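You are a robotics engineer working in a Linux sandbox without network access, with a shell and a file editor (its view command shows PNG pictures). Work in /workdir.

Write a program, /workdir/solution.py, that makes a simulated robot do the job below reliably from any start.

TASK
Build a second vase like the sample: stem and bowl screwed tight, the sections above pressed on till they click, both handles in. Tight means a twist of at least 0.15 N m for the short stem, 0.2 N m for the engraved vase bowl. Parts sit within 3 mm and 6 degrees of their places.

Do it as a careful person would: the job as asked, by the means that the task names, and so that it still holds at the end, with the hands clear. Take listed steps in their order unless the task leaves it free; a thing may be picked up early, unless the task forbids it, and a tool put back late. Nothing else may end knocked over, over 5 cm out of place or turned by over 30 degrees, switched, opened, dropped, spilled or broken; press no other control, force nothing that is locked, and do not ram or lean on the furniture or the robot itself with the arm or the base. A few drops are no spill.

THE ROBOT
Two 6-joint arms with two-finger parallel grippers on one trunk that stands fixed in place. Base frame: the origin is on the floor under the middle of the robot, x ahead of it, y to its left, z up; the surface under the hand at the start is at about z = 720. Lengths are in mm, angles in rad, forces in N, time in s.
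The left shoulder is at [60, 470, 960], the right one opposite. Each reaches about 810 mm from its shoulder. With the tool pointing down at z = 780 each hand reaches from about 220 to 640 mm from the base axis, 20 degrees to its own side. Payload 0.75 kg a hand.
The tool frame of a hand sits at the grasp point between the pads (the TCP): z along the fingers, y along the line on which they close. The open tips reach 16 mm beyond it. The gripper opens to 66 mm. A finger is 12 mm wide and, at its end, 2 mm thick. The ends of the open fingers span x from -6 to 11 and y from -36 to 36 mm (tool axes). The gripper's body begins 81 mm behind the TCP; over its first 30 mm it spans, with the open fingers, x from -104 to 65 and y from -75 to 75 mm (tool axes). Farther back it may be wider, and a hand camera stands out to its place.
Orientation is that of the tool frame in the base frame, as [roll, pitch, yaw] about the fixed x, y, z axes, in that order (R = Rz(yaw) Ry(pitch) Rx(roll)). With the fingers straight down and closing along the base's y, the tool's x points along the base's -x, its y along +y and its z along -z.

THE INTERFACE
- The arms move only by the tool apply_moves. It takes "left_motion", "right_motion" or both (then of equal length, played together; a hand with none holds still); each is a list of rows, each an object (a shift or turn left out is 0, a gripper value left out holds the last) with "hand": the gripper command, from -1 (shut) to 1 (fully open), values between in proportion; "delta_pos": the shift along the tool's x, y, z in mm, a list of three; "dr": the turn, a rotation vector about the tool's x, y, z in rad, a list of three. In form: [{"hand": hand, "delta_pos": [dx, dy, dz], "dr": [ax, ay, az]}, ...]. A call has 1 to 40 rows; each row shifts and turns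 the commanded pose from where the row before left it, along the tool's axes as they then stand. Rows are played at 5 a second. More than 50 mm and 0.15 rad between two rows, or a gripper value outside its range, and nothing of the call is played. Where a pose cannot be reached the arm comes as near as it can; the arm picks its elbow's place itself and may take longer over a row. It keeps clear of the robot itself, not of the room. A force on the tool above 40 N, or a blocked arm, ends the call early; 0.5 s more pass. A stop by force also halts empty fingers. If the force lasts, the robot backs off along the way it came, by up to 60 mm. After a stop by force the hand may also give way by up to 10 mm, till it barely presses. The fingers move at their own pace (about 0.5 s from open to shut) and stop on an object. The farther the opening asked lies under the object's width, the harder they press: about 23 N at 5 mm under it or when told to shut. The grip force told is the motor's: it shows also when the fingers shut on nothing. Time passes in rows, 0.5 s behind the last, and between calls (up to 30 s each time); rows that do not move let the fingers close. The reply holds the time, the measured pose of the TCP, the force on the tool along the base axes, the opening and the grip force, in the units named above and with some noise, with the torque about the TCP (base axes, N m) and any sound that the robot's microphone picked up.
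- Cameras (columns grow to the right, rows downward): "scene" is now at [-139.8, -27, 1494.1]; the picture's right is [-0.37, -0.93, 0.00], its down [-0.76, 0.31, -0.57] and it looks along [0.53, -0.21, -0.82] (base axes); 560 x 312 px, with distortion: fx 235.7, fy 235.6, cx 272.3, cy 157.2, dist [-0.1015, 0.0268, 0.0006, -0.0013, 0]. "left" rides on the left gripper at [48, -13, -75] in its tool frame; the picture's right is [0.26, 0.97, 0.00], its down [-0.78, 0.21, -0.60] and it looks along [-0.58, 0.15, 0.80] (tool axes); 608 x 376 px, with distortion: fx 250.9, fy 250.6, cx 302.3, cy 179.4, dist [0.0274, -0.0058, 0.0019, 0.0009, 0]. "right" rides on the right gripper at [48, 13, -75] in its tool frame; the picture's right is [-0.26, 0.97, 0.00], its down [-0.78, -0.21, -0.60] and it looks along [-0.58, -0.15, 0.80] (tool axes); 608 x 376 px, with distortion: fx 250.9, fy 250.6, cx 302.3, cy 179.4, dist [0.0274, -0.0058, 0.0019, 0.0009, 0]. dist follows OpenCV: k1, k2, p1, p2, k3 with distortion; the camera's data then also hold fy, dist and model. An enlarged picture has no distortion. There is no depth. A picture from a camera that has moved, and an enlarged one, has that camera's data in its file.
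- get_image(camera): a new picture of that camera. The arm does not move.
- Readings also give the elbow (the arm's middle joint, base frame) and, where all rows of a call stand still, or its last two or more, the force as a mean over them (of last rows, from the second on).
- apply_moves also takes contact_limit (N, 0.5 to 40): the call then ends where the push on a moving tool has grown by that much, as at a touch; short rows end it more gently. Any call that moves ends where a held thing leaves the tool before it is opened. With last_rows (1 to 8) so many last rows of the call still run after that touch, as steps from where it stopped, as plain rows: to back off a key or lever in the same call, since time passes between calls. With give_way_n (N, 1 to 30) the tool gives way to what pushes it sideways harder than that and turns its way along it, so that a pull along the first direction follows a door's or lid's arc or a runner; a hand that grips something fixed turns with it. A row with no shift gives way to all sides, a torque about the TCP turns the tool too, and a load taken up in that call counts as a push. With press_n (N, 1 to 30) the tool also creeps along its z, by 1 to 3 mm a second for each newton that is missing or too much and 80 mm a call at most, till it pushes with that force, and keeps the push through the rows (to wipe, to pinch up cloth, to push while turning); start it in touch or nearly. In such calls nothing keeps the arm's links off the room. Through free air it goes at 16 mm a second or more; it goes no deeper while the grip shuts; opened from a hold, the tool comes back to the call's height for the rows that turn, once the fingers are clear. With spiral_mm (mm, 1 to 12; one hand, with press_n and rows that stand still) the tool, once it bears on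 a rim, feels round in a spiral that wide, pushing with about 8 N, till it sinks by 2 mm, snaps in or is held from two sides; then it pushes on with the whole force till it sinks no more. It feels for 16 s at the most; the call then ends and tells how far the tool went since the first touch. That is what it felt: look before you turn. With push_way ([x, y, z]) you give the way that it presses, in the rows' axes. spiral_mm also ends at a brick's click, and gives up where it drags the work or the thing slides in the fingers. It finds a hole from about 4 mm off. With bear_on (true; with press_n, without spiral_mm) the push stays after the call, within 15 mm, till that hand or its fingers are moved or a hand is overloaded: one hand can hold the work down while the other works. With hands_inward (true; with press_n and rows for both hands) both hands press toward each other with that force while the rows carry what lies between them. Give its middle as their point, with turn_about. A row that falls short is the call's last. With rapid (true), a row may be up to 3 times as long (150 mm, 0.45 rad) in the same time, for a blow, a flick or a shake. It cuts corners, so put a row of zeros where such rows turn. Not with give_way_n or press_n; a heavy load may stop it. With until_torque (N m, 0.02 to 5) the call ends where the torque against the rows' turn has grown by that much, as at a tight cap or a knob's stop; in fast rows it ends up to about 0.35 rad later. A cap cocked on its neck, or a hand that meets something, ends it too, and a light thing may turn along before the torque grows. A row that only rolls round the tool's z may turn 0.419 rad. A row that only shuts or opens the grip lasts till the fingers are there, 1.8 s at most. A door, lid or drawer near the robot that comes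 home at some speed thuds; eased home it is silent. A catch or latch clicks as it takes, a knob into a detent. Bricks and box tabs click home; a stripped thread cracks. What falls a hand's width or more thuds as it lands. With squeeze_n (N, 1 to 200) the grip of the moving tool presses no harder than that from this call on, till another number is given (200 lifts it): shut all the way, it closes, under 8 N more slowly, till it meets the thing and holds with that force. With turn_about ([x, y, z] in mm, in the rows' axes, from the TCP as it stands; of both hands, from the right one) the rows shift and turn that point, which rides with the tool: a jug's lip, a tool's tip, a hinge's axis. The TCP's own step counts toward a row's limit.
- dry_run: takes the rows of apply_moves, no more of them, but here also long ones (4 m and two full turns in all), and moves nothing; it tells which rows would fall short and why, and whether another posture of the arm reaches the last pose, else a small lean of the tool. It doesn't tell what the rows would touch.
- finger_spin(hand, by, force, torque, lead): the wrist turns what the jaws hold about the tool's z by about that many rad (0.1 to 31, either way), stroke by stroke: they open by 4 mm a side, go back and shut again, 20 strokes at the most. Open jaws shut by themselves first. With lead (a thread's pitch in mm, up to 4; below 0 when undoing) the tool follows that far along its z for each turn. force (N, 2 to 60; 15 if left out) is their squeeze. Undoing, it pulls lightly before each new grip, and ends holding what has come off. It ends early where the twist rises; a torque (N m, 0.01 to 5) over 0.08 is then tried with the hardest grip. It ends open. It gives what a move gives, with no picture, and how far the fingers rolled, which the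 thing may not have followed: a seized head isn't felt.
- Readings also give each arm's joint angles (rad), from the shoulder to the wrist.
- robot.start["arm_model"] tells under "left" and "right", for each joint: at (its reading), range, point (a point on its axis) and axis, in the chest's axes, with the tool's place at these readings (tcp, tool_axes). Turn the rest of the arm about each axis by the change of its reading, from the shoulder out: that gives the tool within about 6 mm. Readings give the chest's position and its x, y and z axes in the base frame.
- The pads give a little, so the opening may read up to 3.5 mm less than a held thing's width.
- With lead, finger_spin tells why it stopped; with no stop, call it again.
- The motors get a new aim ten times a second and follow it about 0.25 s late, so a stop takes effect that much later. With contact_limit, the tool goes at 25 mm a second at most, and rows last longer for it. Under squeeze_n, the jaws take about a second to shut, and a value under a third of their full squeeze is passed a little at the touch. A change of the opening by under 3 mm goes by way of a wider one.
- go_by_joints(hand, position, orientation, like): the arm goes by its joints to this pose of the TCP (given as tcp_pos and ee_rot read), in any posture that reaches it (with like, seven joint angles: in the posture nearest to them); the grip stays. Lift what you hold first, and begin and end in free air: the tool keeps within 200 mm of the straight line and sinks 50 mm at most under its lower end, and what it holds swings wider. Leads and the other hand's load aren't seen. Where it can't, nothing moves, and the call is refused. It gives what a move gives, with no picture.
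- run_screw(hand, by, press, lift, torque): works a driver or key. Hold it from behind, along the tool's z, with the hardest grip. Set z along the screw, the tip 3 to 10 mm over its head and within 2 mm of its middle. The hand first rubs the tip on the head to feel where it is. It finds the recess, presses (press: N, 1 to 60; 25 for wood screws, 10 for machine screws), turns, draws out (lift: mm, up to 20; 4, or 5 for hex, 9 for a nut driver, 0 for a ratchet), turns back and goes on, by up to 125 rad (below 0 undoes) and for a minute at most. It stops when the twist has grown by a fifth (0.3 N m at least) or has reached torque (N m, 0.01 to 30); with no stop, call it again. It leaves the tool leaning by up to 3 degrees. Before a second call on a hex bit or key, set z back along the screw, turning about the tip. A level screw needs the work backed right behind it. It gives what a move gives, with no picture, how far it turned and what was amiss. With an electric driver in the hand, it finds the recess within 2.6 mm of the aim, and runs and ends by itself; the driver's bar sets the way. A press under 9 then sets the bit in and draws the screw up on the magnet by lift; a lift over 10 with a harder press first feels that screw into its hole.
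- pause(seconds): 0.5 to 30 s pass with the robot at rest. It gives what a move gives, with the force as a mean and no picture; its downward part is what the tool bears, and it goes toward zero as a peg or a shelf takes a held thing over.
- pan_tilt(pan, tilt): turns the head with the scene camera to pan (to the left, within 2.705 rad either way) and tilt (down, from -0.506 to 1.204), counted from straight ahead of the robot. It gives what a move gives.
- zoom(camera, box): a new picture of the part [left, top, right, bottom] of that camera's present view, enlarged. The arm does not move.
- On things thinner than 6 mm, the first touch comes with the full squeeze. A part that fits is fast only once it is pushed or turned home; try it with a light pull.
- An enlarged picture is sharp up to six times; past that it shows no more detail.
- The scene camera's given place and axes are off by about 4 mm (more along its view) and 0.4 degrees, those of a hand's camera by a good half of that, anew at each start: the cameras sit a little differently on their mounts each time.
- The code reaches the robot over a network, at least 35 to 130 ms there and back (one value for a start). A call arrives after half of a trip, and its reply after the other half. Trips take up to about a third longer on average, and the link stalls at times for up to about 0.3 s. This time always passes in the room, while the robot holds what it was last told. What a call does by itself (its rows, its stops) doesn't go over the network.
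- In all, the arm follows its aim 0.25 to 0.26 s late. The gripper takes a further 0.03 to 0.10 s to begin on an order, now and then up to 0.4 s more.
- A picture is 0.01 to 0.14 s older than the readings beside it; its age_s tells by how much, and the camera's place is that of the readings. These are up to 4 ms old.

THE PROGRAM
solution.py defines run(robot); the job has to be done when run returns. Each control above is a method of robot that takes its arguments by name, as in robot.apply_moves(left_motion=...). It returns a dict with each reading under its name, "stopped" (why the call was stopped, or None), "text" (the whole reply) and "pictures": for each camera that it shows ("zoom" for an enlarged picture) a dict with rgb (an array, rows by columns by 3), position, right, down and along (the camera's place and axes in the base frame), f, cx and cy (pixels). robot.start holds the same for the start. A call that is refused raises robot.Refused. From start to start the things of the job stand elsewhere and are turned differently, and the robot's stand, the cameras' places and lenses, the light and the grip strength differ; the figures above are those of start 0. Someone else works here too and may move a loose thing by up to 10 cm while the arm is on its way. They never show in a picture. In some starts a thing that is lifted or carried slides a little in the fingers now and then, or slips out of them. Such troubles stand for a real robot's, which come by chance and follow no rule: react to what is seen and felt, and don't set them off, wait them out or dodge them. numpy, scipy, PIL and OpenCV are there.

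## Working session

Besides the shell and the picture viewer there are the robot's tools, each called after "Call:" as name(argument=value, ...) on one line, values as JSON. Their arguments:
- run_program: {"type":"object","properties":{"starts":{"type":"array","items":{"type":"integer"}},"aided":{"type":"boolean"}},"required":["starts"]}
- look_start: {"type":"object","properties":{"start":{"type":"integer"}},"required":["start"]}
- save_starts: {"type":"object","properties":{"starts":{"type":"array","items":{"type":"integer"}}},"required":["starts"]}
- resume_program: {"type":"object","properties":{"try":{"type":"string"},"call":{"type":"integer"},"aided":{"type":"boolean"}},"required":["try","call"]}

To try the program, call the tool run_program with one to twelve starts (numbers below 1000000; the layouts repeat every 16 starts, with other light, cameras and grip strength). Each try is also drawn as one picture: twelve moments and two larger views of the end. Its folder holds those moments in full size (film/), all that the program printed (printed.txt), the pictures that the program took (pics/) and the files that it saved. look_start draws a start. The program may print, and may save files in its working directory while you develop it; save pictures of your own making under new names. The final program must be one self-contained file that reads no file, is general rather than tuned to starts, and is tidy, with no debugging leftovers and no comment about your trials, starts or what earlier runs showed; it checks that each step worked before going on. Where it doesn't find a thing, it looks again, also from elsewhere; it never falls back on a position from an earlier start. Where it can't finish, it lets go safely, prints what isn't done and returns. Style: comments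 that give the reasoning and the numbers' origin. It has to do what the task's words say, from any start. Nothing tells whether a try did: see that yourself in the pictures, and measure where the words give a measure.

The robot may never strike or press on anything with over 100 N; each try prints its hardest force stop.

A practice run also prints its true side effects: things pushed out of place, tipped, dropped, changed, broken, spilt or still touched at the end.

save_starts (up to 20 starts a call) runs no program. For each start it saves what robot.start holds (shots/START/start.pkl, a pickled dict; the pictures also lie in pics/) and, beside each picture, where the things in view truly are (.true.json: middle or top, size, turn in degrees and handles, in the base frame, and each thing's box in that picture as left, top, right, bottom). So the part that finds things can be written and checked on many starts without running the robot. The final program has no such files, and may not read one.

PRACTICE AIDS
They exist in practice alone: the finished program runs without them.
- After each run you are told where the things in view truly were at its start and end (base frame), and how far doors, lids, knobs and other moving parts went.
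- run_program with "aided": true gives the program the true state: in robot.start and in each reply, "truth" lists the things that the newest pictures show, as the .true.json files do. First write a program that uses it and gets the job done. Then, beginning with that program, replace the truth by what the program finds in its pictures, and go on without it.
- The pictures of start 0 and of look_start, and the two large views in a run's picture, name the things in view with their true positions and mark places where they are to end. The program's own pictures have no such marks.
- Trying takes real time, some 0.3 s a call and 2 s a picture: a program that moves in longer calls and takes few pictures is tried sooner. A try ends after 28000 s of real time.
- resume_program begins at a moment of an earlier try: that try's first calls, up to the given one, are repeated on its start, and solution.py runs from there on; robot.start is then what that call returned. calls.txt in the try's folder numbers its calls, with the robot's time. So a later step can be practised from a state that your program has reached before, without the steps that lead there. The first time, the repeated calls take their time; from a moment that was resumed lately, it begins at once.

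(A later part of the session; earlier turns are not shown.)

```bash
cd /workdir; ls; wc -l src/* dev/*; cat dev/build.sh; cat src/a_geom.py src/b_shapes.py src/c_parts.py
```

```text
__pycache__
dev
pics
runs
shots
solution.py
src
start0
    75 src/a_geom.py
   153 src/b_shapes.py
    57 src/c_parts.py
   242 src/d_vision.py
   355 src/e_arm.py
   145 src/f_cell.py
   860 dev/_all.py
    15 dev/an1.py
    21 dev/an2.py
    81 dev/arm0.py
    81 dev/base.py
     3 dev/build.sh
    22 dev/cell0.py
   111 dev/cell1.py
    15 dev/cell2.py
    24 dev/ckpt.py
    30 dev/dcell.py
    78 dev/fitprof.py
   111 dev/job0.py
    30 dev/kin.py
    35 dev/lib.py
    19 dev/mont.py
    59 dev/pfit.py
    13 dev/profiles.py
    32 dev/rect.py
    17 dev/show.py
     6 dev/showlog.py
    11 dev/t1.py
     9 dev/t10.py
    10 dev/t11.py
    14 dev/t12.py
    13 dev/t13.py
    22 dev/t14.py
    16 dev/t15.py
    29 dev/t2.py
    14 dev/t3.py
    35 dev/t4.py
    16 dev/t5.py
    12 dev/t6.py
     7 dev/t7.py
    27 dev/t8.py
    27 dev/t9.py
    22 dev/x1.py
    36 dev/x2.py
    32 dev/x3.py
    18 dev/x4.py
    29 dev/x5.py
    18 dev/x6.py
    16 dev/x7.py
    18 dev/x8.py
  3141 total
#!/bin/bash
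# build.sh [extra files]: concatenates the sources and the given files into solution.py
cd /workdir; cat src/[a-z]_*.py "$@" > solution.py; python3 -m py_compile solution.py && wc -l solution.py
import math

import cv2
import numpy as np
from scipy.spatial import ConvexHull
from scipy.spatial.transform import Rotation

TABLE = 720.0
UP = np.array([0.0, 0.0, 1.0])
DOWN = np.diag([-1.0, 1.0, -1.0])       # tool axes with the fingers straight down


# ---------------------------------------------------------------- geometry

def vec(*values):
    return np.array(values, float)


def norm(v):
    return float(np.linalg.norm(v))


def unit(v):
    return v / np.maximum(np.linalg.norm(v, axis=-1, keepdims=True), 1e-9)


def rot(v):
    return cv2.Rodrigues(np.array(v, float))[0]


def rotvec(R):
    return Rotation.from_matrix(R).as_rotvec()


def wrap(angle, period=2 * math.pi):
    return (angle + period / 2) % period - period / 2


def frame(p=(0, 0, 0), R=np.eye(3)):
    T = np.eye(4)
    T[:3, :3], T[:3, 3] = R, p
    return T


def inverse(T):
    return frame(-T[:3, :3].T @ T[:3, 3], T[:3, :3].T)


def apply(T, P):
    return np.asarray(P, float) @ T[:3, :3].T + T[:3, 3]


def shifted(T, by):
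    return frame(by) @ T


def twist(x, centre):
    """The motion that shifts `centre` by x[:3] and turns about it by x[3:]."""
    R = rot(x[3:])
    return frame(centre + x[:3] - R @ centre, R)


def difference(A, B):
    """Shift and turn (base axes) that take pose B to pose A."""
    return np.r_[A[:3, 3] - B[:3, 3], rotvec(A[:3, :3] @ B[:3, :3].T)]


def swing(a, b):
    """The shortest turn from direction a to direction b, as a rotation vector."""
    axis = np.cross(unit(a), unit(b))
    return unit(axis) * math.atan2(norm(axis), unit(a) @ unit(b))


def heading(v):
    return math.atan2(v[1], v[0])


# ---------------------------------------------------------------- shapes
# A solid gives its contour as seen from a point (points, tangents, outward
# normals, and whether each lies on the outline or on an inner crease) and
# tells which points lie inside it.

def merged(pieces):
    return tuple(np.concatenate(column) for column in zip(*pieces))


class Lathe:
    """A turned solid. The profile (radius, height) runs out along the bottom, up and in again."""
    CELL = 0.2

    def __init__(self, profile, faint=None):
        self.profile = np.array(profile, float)
        self.faint = faint      # above this height the profile is only a rough bound
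        self.run = np.roll(self.profile, -1, axis=0) - self.profile
        self.normal = unit(self.run[:, ::-1] * [1, -1])
        self.sharp = np.sum(self.normal * np.roll(self.normal, 1, axis=0), axis=1) < 0.8
        low, high = self.profile[:, 1].min(), self.profile[:, 1].max()
        radius = self.profile[:, 0].max()
        self.centre, self.bound = vec(0, 0, (low + high) / 2), math.hypot(radius, (high - low) / 2)
        self.low = low
        self.mask = np.zeros((int((high - low) / self.CELL) + 1, int(radius / self.CELL) + 1), np.uint8)
        cv2.fillPoly(self.mask, [np.int32(((self.profile - [0, low]) / self.CELL - 0.5) * 16)], 1, shift=4)

    def inside(self, P):
        row = np.floor((P[..., 2] - self.low) / self.CELL).astype(int)
        col = (np.hypot(P[..., 0], P[..., 1]) / self.CELL).astype(int)
        ok = (row >= 0) & (row < self.mask.shape[0]) & (col < self.mask.shape[1])
        return ok & (self.mask[np.where(ok, row, 0), np.where(ok, col, 0)] > 0)

    def contour(self, eye, spacing):
        (r, z), (nr, nz) = self.profile.T, self.normal.T
        far, towards = max(math.hypot(eye[0], eye[1]), 1e-6), heading(eye)
        offset = nz * (eye[2] - z) - nr * r
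        # Each profile corner is a circle: it shows where just one of its two
        # faces is turned to the eye, or where both are and it is a sharp crease.
        counts = np.maximum((2 * math.pi * r / spacing).astype(int), 1)
        i = np.repeat(np.arange(len(r)), counts)
        phi = 2 * math.pi * ((np.arange(len(i)) - np.repeat(np.cumsum(counts) - counts, counts) + 0.5) / counts[i])
        front, front_before = (nr[j] * far * np.cos(phi) + offset[j] > 0 for j in (i, i - 1))
        keep = ((front != front_before) | (front & self.sharp[i])) & (r[i] > 1)
        i, phi, outline = i[keep], phi[keep] + towards, (front != front_before)[keep]
        out = np.c_[np.cos(phi), np.sin(phi), np.zeros(len(phi))]
        mean = unit(self.normal[i] + self.normal[i - 1])
        circles = (out * r[i, None] + UP * z[i, None], np.cross(UP, out), out * mean[:, :1] + UP * mean[:, 1:], outline)
        # Each profile segment is a cone with two straight outline edges.
        length = np.linalg.norm(self.run, axis=1)
        s = np.arange(spacing / 2, length.sum(), spacing)
        i = np.searchsorted(np.cumsum(length), s)
        at = self.profile[i] + self.run[i] * (1 - (np.cumsum(length)[i] - s) / length[i])[:, None]
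        keep = (np.abs(offset[i]) < np.abs(nr[i]) * far) & (at[:, 0] > 1)
        i, at = np.tile(i[keep], 2), np.tile(at[keep], (2, 1))
        phi = towards + np.arccos(-offset[i] / (nr[i] * far)) * np.repeat([1, -1], len(i) // 2)
        out = np.c_[np.cos(phi), np.sin(phi), np.zeros(len(phi))]
        lines = (out * at[:, :1] + UP * at[:, 1:], unit(out * self.run[i, :1] + UP * self.run[i, 1:]),
                 out * nr[i, None] + UP * nz[i, None], np.ones(len(i), bool))
        points = merged([circles, lines])
        return points if self.faint is None else tuple(a[points[0][:, 2] < self.faint] for a in points)


class Hull:
    """The convex solid round some corners."""

    def __init__(self, corners, drawn=True, above=-1e3):
        self.corners, self.above = np.array(corners, float), above      # only edges above that z are drawn
        hull = ConvexHull(self.corners)
        self.planes = np.unique(hull.equations.round(5), axis=0)
        self.edges = [(*self.corners[np.delete(hull.simplices[a], k)], hull.equations[a, :3], hull.equations[b, :3])
                      for a in range(len(hull.simplices)) for k, b in enumerate(hull.neighbors[a])
                      if drawn and a < b and hull.equations[a, :3] @ hull.equations[b, :3] < 0.99]
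        self.centre = (self.corners.min(0) + self.corners.max(0)) / 2
        self.bound = np.linalg.norm(self.corners - self.centre, axis=1).max()

    def inside(self, P):
        return (P @ self.planes[:, :3].T + self.planes[:, 3] < 0).all(-1)

    def contour(self, eye, spacing):
        pieces = [(np.zeros((0, 3)),) * 3 + (np.zeros(0, bool),)]
        for a, b, n, m in self.edges:
            facing = int(n @ (eye - a) > 0) + int(m @ (eye - a) > 0)
            if facing:
                count = max(int(norm(b - a) / spacing), 1)
                ones = np.ones((count, 1))
                pieces.append((a + (b - a) * ((np.arange(count) + 0.5) / count)[:, None], ones * unit(b - a),
                               ones * unit(n + m), np.full(count, facing == 1)))
        points = merged(pieces)
        return tuple(a[points[0][:, 2] > self.above] for a in points)


def box(x, y, z, drawn=True):
    return Hull([(a, b, c) for a in x for b in y for c in z], drawn)


class Tube:
    """A round bar bent along a path in the x-z plane."""

    def __init__(self, path, radius):
        path = np.array(path, float)
        self.path, self.radius = np.insert(path, 1, 0, axis=1), radius
        self.along = unit(np.gradient(self.path, axis=0))
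        self.step = norm(path[1] - path[0])
        self.centre = (self.path.min(0) + self.path.max(0)) / 2
        self.bound = np.linalg.norm(self.path - self.centre, axis=1).max() + radius

    def inside(self, P):
        result = np.abs(P[..., 1]) < self.radius
        result[result] = np.linalg.norm(P[result][:, None] - self.path[2:-2], axis=-1).min(1, initial=99) < self.radius
        return result

    def contour(self, eye, spacing):
        every = max(int(round(spacing / self.step)), 1)
        path, along = self.path[1:-1:every], self.along[1:-1:every]
        side = np.cross(along, unit(eye - path))
        keep = np.linalg.norm(side, axis=1) > 0.4
        path, along, side = path[keep], along[keep], unit(side[keep])
        return merged([(path + sign * self.radius * side, along, sign * side, np.ones(len(path), bool))
                       for sign in (1, -1)])


class Wire:
    """A closed level line through points that lie close together: an outer rim, or a crease on a top face."""

    def __init__(self, points, along, rim):
        self.points, self.along, self.rim = points, unit(along), rim
        self.step = norm(points[1] - points[0])
        self.centre, self.bound = points.mean(0), 0.0

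    def contour(self, eye, spacing):
        every = max(int(round(spacing / self.step)), 1)
        along = self.along[::every]
        out = unit(np.cross(along, UP)) if self.rim else np.broadcast_to(UP, along.shape)
        return self.points[::every], along, out, np.full(len(along), self.rim)


def square(x, half, z):
    corners = vec(x, 0, z) + half * vec((1, 1, 0), (-1, 1, 0), (-1, -1, 0), (1, -1, 0), (1, 1, 0))
    points = np.concatenate([np.linspace(a, b, 25)[2:-2] for a, b in zip(corners, corners[1:])])
    return Wire(points, np.repeat(np.diff(corners, axis=0), 21, axis=0), False)


class Shape:
    """Solids of one colour. Its frame has z up from the middle of its bottom face."""

    def __init__(self, colour, solids, radius=0.0, height=0.0, seat=0.0):
        self.colour, self.solids = colour, solids
        self.radius, self.height = radius, height
        self.seat = seat        # height of the face on which the next section comes to rest
        count = int(height / max(radius, 1)) + 1        # balls (centre, radius) that cover it
        self.balls = np.array([(0, 0, height * (k + 0.5) / count, math.hypot(radius, height / count / 2)) for k in range(count)])


# ---------------------------------------------------------------- the kit
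# Profiles (radius, height in mm) were fitted to enlarged pictures of each part, to about 0.15 mm.
# The seat heights add up to the sample's 288 mm.

def turned(colour, seat, *profile, more=(), faint=None):
    profile = np.reshape(profile, (-1, 2))
    return Shape(colour, [Lathe(profile, faint), *more], profile[:, 0].max(), profile[:, 1].max(), seat)


def fluted_rim():
    angle = np.linspace(0, 2 * math.pi, 240, endpoint=False)
    radius = 26.6 + 2.2 * np.cos(8 * angle)
    points = np.c_[radius * np.cos(angle), radius * np.sin(angle), np.full(240, 44.4)]
    return Wire(points, np.roll(points, -1, axis=0) - np.roll(points, 1, axis=0), True)


LUG = vec(31, 0, 28)        # the mouth of a handle's socket on the shoulder
LUGS = [solid for x in (LUG[0], -LUG[0]) for solid in (box((x - 7, x + 7), (-6.6, 6.6), (12, 28)), square(x, 3.45, 28))]

SHAPES = {
    'foot': turned('brass', 22.0, 0, 0, 32.9, 0, 33.1, 4, 26.7, 8.4, 20.3, 13, 16.6, 16.2, 14.3, 18.6, 13, 22.05,
                   3.67, 22.05, 3.67, 42.3, 3.1, 43.1, 0, 43.1),
    'bead': turned('black', 10.0, 4.44, 0, 15.3, 0, 17.7, 1.55, 18.5, 5, 17.7, 8.45, 15.3, 10, 4.44, 10),
    'stem': turned('brass', 30.0, 4.9, 0, 11.9, 0, 11.9, 3, 9.4, 6, 10.15, 7.35, 13.55, 11.15, 14.3, 14.9, 13.5, 18.9,
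                   10.15, 22.6, 9.4, 24, 11.9, 26.9, 11.9, 29.95, 4.74, 29.95, 4.74, 38.6, 3.9, 39.9, 0, 39.9, 0, 12, 4, 12),
    'bowl': turned('brass', 50.0, 5.3, 0, 12.95, 0, 12.85, 6.1, 14.1, 9.85, 17.3, 15.4, 21.4, 21.3, 25.1, 28.7, 27.85, 37.1,
                   28.9, 42.3, 28.9, 50.1, 26.45, 50.1, 26.45, 55, 25.3, 56.1, 24.6, 56.1, 24.45, 50.7, 25, 45, 22.5, 29,
                   14.3, 20, 13, 14, 0, 14, 0, 10, 5, 10),
    'band': turned('copper', 16.0, 27.25, 0, 29.25, 0, 29.95, 1.6, 29.8, 3.8, 29.8, 12.3, 29.95, 14.2, 29.3, 16.05,
                   25.55, 16.05, 25.55, 21, 24.35, 22.05, 23.7, 22.05, 23.7, 15.1, 27.25, 12),
    'shoulder': turned('brass', 43.0, 26.5, 0, 29.15, 0, 29.15, 9, 28.6, 13.35, 25.45, 22.1, 20.7, 30.2, 15.75, 37.4, 14.05, 41.6,
                       13.6, 43.2, 10.55, 43.2, 10.55, 49, 9.6, 50.2, 8.75, 50.2, 8.7, 42.4, 12.8, 35.8, 23, 22, 26.5, 8,
                       more=LUGS),
    'collar': turned('copper', 14.0, 11.3, 0, 13.9, 0, 15.6, 2.1, 15.95, 3.5, 16, 10.3, 15.35, 11.7, 13.05, 14.05,
                     9.5, 14.05, 9.5, 20, 8.55, 21.05, 7.7, 21.05, 7.7, 13.2, 11.3, 11.9),
    'neck': turned('black', 36.0, 10.3, 0, 12.9, 0, 12.35, 11.7, 11.45, 18, 10.9, 25.9, 10.9, 35.9, 8.2, 35.9, 8.2, 41.5,
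                   7.1, 42.85, 6.35, 42.85, 6.35, 34.8, 7.7, 31.6, 10.3, 7),
    'knop': turned('brass', 22.0, 8.95, 0, 11.35, 0, 13.95, 3.35, 15.6, 8.9, 15.75, 12.2, 14.95, 16.1, 13.45, 19.5, 10.55, 22,
                   7.1, 22, 7.1, 27.6, 6.15, 28.9, 5.3, 28.9, 5.3, 21, 11, 16, 8.95, 7),
    'mouth': turned('brass', 45.0, 7.4, 0, 10.25, 0, 10.25, 11.1, 11.35, 19.1, 13.3, 26.9, 15.7, 32.55, 19.5, 38.5, 23, 44,
                    22, 44, 14.5, 33, 8.5, 18.2, 7.3, 7.1, more=[fluted_rim()], faint=34),
}
ORDER = list(SHAPES)


def fingers(gap):
    """Both fingers in the tool frame, as fitted to pictures: a wedge at the tip, and a rough bound behind it."""
    tip = [(x, y, 16) for x in (-1.2, 8.7) for y in (-0.1, 1.5)]
    middle = [(x, y, -30) for x in (-18.2, 17.7) for y in (4.65, 22.2)]
    root = [(x, y, z) for x, z in ((-22, -62), (30, -55), (28, -40)) for y in (6, 28)]
    solids = []
    for side in (1, -1):
        place = lambda corners: (np.array(corners) + [0, gap / 2, 0]) * [1, side, 1]
        solids += [Hull(place(tip + middle), above=-22), Hull(place(middle + root), drawn=False)]
    return Shape('black', solids)
```

```bash
cd /workdir; cat src/d_vision.py
```

```text
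# ---------------------------------------------------------------- pictures

class View:
    """A picture and its camera. The pose has x to the right, y down and z along the view."""

    def __init__(self, picture, pose=None, table=(128, 128, 128)):
        axes = np.transpose([picture['right'], picture['down'], picture['along']])
        self.told = frame(picture['position'], Rotation.from_matrix(axes).as_matrix())
        self.pose = self.told if pose is None else pose
        self.focal = vec(picture['f'], picture.get('fy', picture['f']))
        self.middle = vec(picture['cx'], picture['cy'])
        self.dist = picture.get('dist')
        self.grey = float(np.mean(table))       # the grey table, as this camera shows it, sets the white balance
        self.rgb = np.float32(picture['rgb']) * np.float32(self.grey / np.array(table))
        self.size = vec(*self.rgb.shape[1::-1])

    @property
    def eye(self):
        return self.pose[:3, 3]

    def depth(self, P):
        return (np.asarray(P) - self.eye) @ self.pose[:3, 2]

    def project(self, P):
        local = (np.asarray(P) - self.eye) @ self.pose[:3, :3]
        xy = local[..., :2] / np.maximum(local[..., 2:], 1.0)
        if self.dist is not None:
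            k1, k2, p1, p2, k3 = self.dist
            x, y = xy[..., 0], xy[..., 1]
            r2 = np.minimum(x * x + y * y, 2.5)
            gain = 1 + r2 * (k1 + r2 * (k2 + r2 * k3))
            xy = np.stack([x * gain + 2 * p1 * x * y + p2 * (r2 + 2 * x * x),
                           y * gain + p1 * (r2 + 2 * y * y) + 2 * p2 * x * y], -1)
        return xy * self.focal + self.middle

    def shows(self, P, border=0.0):
        uv = self.project(P)
        return (self.depth(P) > 15) & (uv > border).all(-1) & (uv < self.size - 1 - border).all(-1)

    def scale(self, P):
        """Pixels per millimetre at P."""
        return self.focal[0] / max(float(self.depth(P)), 20.0)

    def sample(self, image, uv):
        uv = np.float32(uv)
        return cv2.remap(image, uv[..., 0], uv[..., 1], cv2.INTER_LINEAR, borderMode=cv2.BORDER_REPLICATE)


def likeness(rgb, colour, grey):
    """How much white-balanced colours look like a material, from 0 to 1. `grey` is the table's brightness."""
    r, g, b = rgb[..., 0], rgb[..., 1], rgb[..., 2]
    light = (r + g + b) / 3
    yellow, red = (g - b) / (light + 12), (r - g) / (light + 12)
    if colour == 'brass':
        return np.clip((yellow - 0.06) / 0.14, 0, 1) * np.clip((0.42 - red) / 0.2, 0, 1)
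    if colour == 'copper':
        return np.clip((red - 0.15) / 0.2, 0, 1)
    if colour == 'wood':
        return np.clip((red - 0.06) / 0.1, 0, 1) * np.clip((0.6 - red) / 0.15, 0, 1)
    return np.clip((0.62 - light / grey) / 0.3, 0, 1) * np.clip((0.25 - np.maximum(yellow, red)) / 0.12, 0, 1)


class Body:
    """A shape at a pose. Bodies with the same mover are fitted as one rigid piece."""

    def __init__(self, shape, pose, mover=None, drawn=True):
        self.shape, self.pose, self.mover, self.drawn = shape, pose, mover, drawn


def spread(shift, turn):
    """The covariance of independent shifts (mm) and turns (rad)."""
    return np.diag(np.maximum(np.r_[np.broadcast_to(shift, 3), np.broadcast_to(turn, 3)], 1e-5) ** 2.0)


class Mover:
    """Six unknowns of a fit: a shift of `centre` and a turn about it, with their covariance beforehand."""

    def __init__(self, centre, cov):
        self.centre, self.cov, self.weight = np.array(centre, float), cov, np.linalg.inv(cov)
        self.x = np.zeros(6)

    @property
    def motion(self):
        return twist(self.x, self.centre)


def moved(pose, mover):
    return pose if mover is None else mover.motion @ pose


def hidden(P, eye, bodies):
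    """Which of the points P some body hides from the eye."""
    result = np.zeros(len(P), bool)
    for body in bodies:
        back = inverse(moved(body.pose, body.mover))
        start, end = apply(back, P), apply(back, eye)
        ray, length = unit(end - start), np.linalg.norm(end - start, axis=1)
        for solid in body.shape.solids:
            along = np.sum((solid.centre - start) * ray, axis=1)
            half = solid.bound ** 2 - np.sum((solid.centre - start) ** 2, axis=1) + along ** 2
            near, far = np.maximum(along - np.sqrt(np.abs(half)), 0.3), np.minimum(along + np.sqrt(np.abs(half)), length)
            i = np.flatnonzero((half > 0) & (far > near) & ~result)
            if len(i):
                t = near[i, None] + (far - near)[i, None] * np.linspace(0, 1, 40) ** 1.3
                result[i] = solid.inside(start[i, None] + ray[i, None] * t[..., None]).any(1)
    return result


class Outline:
    """The visible contour points of a body in a view, with their normals in the picture."""

    def __init__(self, view, body, bodies, pixels=6.0):
        pose = moved(body.pose, body.mover)
        self.scale = view.scale(pose[:3, 3])
        self.spacing = max(pixels / self.scale, 1.0)
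        eye = apply(inverse(pose), view.eye)
        P, along, out, rim = merged([s.contour(eye, self.spacing) for s in body.shape.solids])
        P, along, out = apply(pose, P), along @ pose[:3, :3].T, out @ pose[:3, :3].T
        keep = view.shows(P, 3) & (np.linalg.norm(np.cross(along, unit(view.eye - P)), axis=1) > 0.2)
        keep[keep] = ~hidden(P[keep] + 0.45 * out[keep], view.eye, bodies)
        self.P, along, out, self.rim = P[keep], along[keep], out[keep], rim[keep]
        self.uv = view.project(self.P)
        self.tangent = unit(view.project(self.P + 0.1 * along) - self.uv)
        normal = self.tangent[:, ::-1] * [1, -1]
        flip = np.sum(normal * (view.project(self.P + 0.1 * out) - self.uv), axis=1) < 0
        self.normal = np.where(flip[:, None], -normal, normal)
        # Where the outline runs across the body itself, its colour tells nothing.
        free = np.flatnonzero(self.rim)
        beyond = self.P[free] + out[free] + 150 * unit(self.P[free] + out[free] - view.eye)
        self.rim[free] = ~hidden(beyond, view.eye, [b for b in bodies if b.shape.colour == body.shape.colour])
        self.body = body

    def edges(self, view, reach, grey):
        """For each point the offsets (pixels along the normal) and weights of the best edges within reach."""
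        step = max(reach / 14, 0.5)
        wide = max(step, 0.8)
        image = cv2.GaussianBlur(view.rgb, (0, 0), 0.7 * wide)
        lag = int(round(wide / step))
        offsets = np.arange(-17 - lag, 18 + lag) * step
        line = self.uv[:, None] + self.normal[:, None] * offsets[:, None]
        rgb = np.mean([view.sample(image, line + self.tangent[:, None] * t) for t in (-2, 0, 2)], axis=0)
        change = rgb[:, 2 * lag:] - rgb[:, :-2 * lag]
        light = change.mean(-1)
        strength = np.sqrt(light ** 2 + 2 * np.sum((change - light[..., None]) ** 2, -1))
        offsets, rgb = offsets[lag:-lag], rgb[:, lag:-lag]
        a, b, c = strength[:, 2:-4], strength[:, 3:-3], strength[:, 4:-2]
        place = offsets[3:-3] + step * np.clip(0.5 * (a - c) / np.minimum(a - 2 * b + c, -1e-6), -0.5, 0.5)
        contrast = (b / (rgb[:, 3:-3].mean(-1) + 25)) ** 2
        weight = np.where((b >= a) & (b > c), contrast / (contrast + 0.08 ** 2), 0)
        like = likeness(rgb, self.body.shape.colour, grey)
        inner, outer = like[:, :-6], like[:, 6:]
        weight *= np.where(self.rim[:, None], 0.15 + 0.25 * inner + 0.6 * np.clip(inner - outer, 0, 1), 0.4)
        best = np.argsort(-weight, axis=1)[:, :5]
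        return np.take_along_axis(place, best, 1), np.take_along_axis(weight, best, 1)

    def slopes(self, view, mover):
        """How far each point moves along its normal, in pixels, per unknown of the mover."""
        gradient = np.stack([np.sum((view.project(self.P + d) - self.uv) * self.normal, 1) for d in 0.1 * np.eye(3)], 1) / 0.1
        return np.c_[gradient, np.cross(self.P - mover.centre - mover.x[:3], gradient)]


def fit(views, bodies, reaches=(3.0, 1.5, 0.8)):
    """Moves the movers of bodies and cameras till the bodies' contours lie on the pictures' edges.

    views: (view, mover or None). reaches: how far (mm) edges are sought in each round.
    Returns, for each drawn body, its number of contour points and the share of them that found an edge.
    """
    movers = list(dict.fromkeys(m for m in [b.mover for b in bodies] + [m for _, m in views] if m is not None))
    slot = {m: slice(6 * i, 6 * i + 6) for i, m in enumerate(movers)}
    prior = np.zeros((6 * len(movers),) * 2)
    for m in movers:
        prior[slot[m], slot[m]] = m.weight
    poses = [view.pose for view, _ in views]
    for reach in reaches:
        terms = []
        for (view, camera), pose in zip(views, poses):
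            view.pose = moved(pose, camera)
            for k, body in enumerate(bodies):
                outline = Outline(view, body, bodies) if body.drawn else None
                if outline is None or len(outline.P) == 0:
                    continue
                pixels = max(reach * outline.scale, 2.5)
                J = np.zeros((len(outline.P), len(prior)))
                for mover, sign in ((body.mover, 1), (camera, -1)):
                    if mover is not None:
                        J[:, slot[mover]] += sign * outline.slopes(view, mover)
                ones = np.ones(len(J))
                # The shapes are good to about 0.12 mm; points closer than 3 mm err together.
                terms.append((J, *outline.edges(view, pixels, view.grey), ones * pixels,
                              ones * math.hypot(0.35, 0.12 * outline.scale), ones * min(outline.spacing / 3, 1), ones * k))
        if not terms:
            return [(0, 0.0)] * len(bodies)
        J, place, weight, pixels, noise, share, owner = merged(terms)
        before = np.concatenate([m.x for m in movers])
        step = np.zeros(len(prior))
        for narrowing in (0.6, 0.45, 0.35, 0.25, 0.2, 0.15, 0.15):
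            sigma = np.maximum(pixels * narrowing, 1.3 * noise)
            pull = weight * np.exp(-0.5 * ((place - (J @ step)[:, None]) / sigma[:, None]) ** 2)
            total = pull.sum(1)
            trust = share * total / (total + 0.1) / np.maximum(0.5 * sigma, noise) ** 2
            aim = (pull * place).sum(1) / np.maximum(total, 1e-9)
            normal = J.T @ (J * trust[:, None]) + prior
            step = np.linalg.solve(normal, J.T @ (trust * aim) - prior @ before)
        cov = np.linalg.inv(normal)
        for m in movers:
            m.x = np.r_[m.x[:3] + step[slot[m]][:3], rotvec(rot(step[slot[m]][3:]) @ rot(m.x[3:]))]
            m.cov = cov[slot[m], slot[m]]
    for (view, camera), pose in zip(views, poses):
        view.pose = moved(pose, camera)
    found = (weight * (np.abs(place - (J @ step)[:, None]) < 2 * noise[:, None] + 0.3)).max(1) > 0.12
    return [(int((owner == k).sum()), float(found[owner == k].mean()) if (owner == k).any() else 0.0)
            for k in range(len(bodies))]


def correlate(image, offsets, weights):
    """For each pixel, the weighted sum of the image at the given offsets from it."""
    offsets = np.rint(offsets).astype(int)
    low, high = np.minimum(offsets.min(0), 0), np.maximum(offsets.max(0), 0)
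    kernel = np.zeros((high - low + 1)[::-1], np.float32)
    np.add.at(kernel, tuple((offsets - low).T[::-1]), weights)
    return cv2.filter2D(image, -1, kernel, anchor=tuple(map(int, -low)), borderType=cv2.BORDER_CONSTANT)


def best_shift(view, bodies, scene, reach):
    """The shift in the picture, up to `reach` pixels, that best puts the bodies' colours inside their outlines."""
    shrink = min(1.0, 24 / reach)
    small = cv2.resize(view.rgb, None, fx=shrink, fy=shrink, interpolation=cv2.INTER_AREA)
    steps = np.arange(-int(reach * shrink), int(reach * shrink) + 1)
    shifts = np.stack(np.meshgrid(steps, steps), -1).reshape(-1, 2)
    score, count = np.zeros(len(shifts)), 0
    for body in bodies:
        outline = Outline(view, body, scene, 3 / shrink)
        uv, normal = (outline.uv[outline.rim] + 0.5) * shrink - 0.5, outline.normal[outline.rim]
        if len(uv):
            like = cv2.GaussianBlur(likeness(small, body.shape.colour, view.grey), (0, 0), 0.8)
            inner, outer = (view.sample(like, shifts[:, None] + uv + side * normal) for side in (-1.6, 1.6))
            score += np.sum(np.maximum(inner - outer, -0.2) + 0.15 * inner, axis=1)
            count += len(uv)
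    score = score / max(count, 1) - 0.05 * np.sum(shifts ** 2, axis=1) / (reach * shrink) ** 2
    return shifts[score.argmax()] / shrink, score.max()
```

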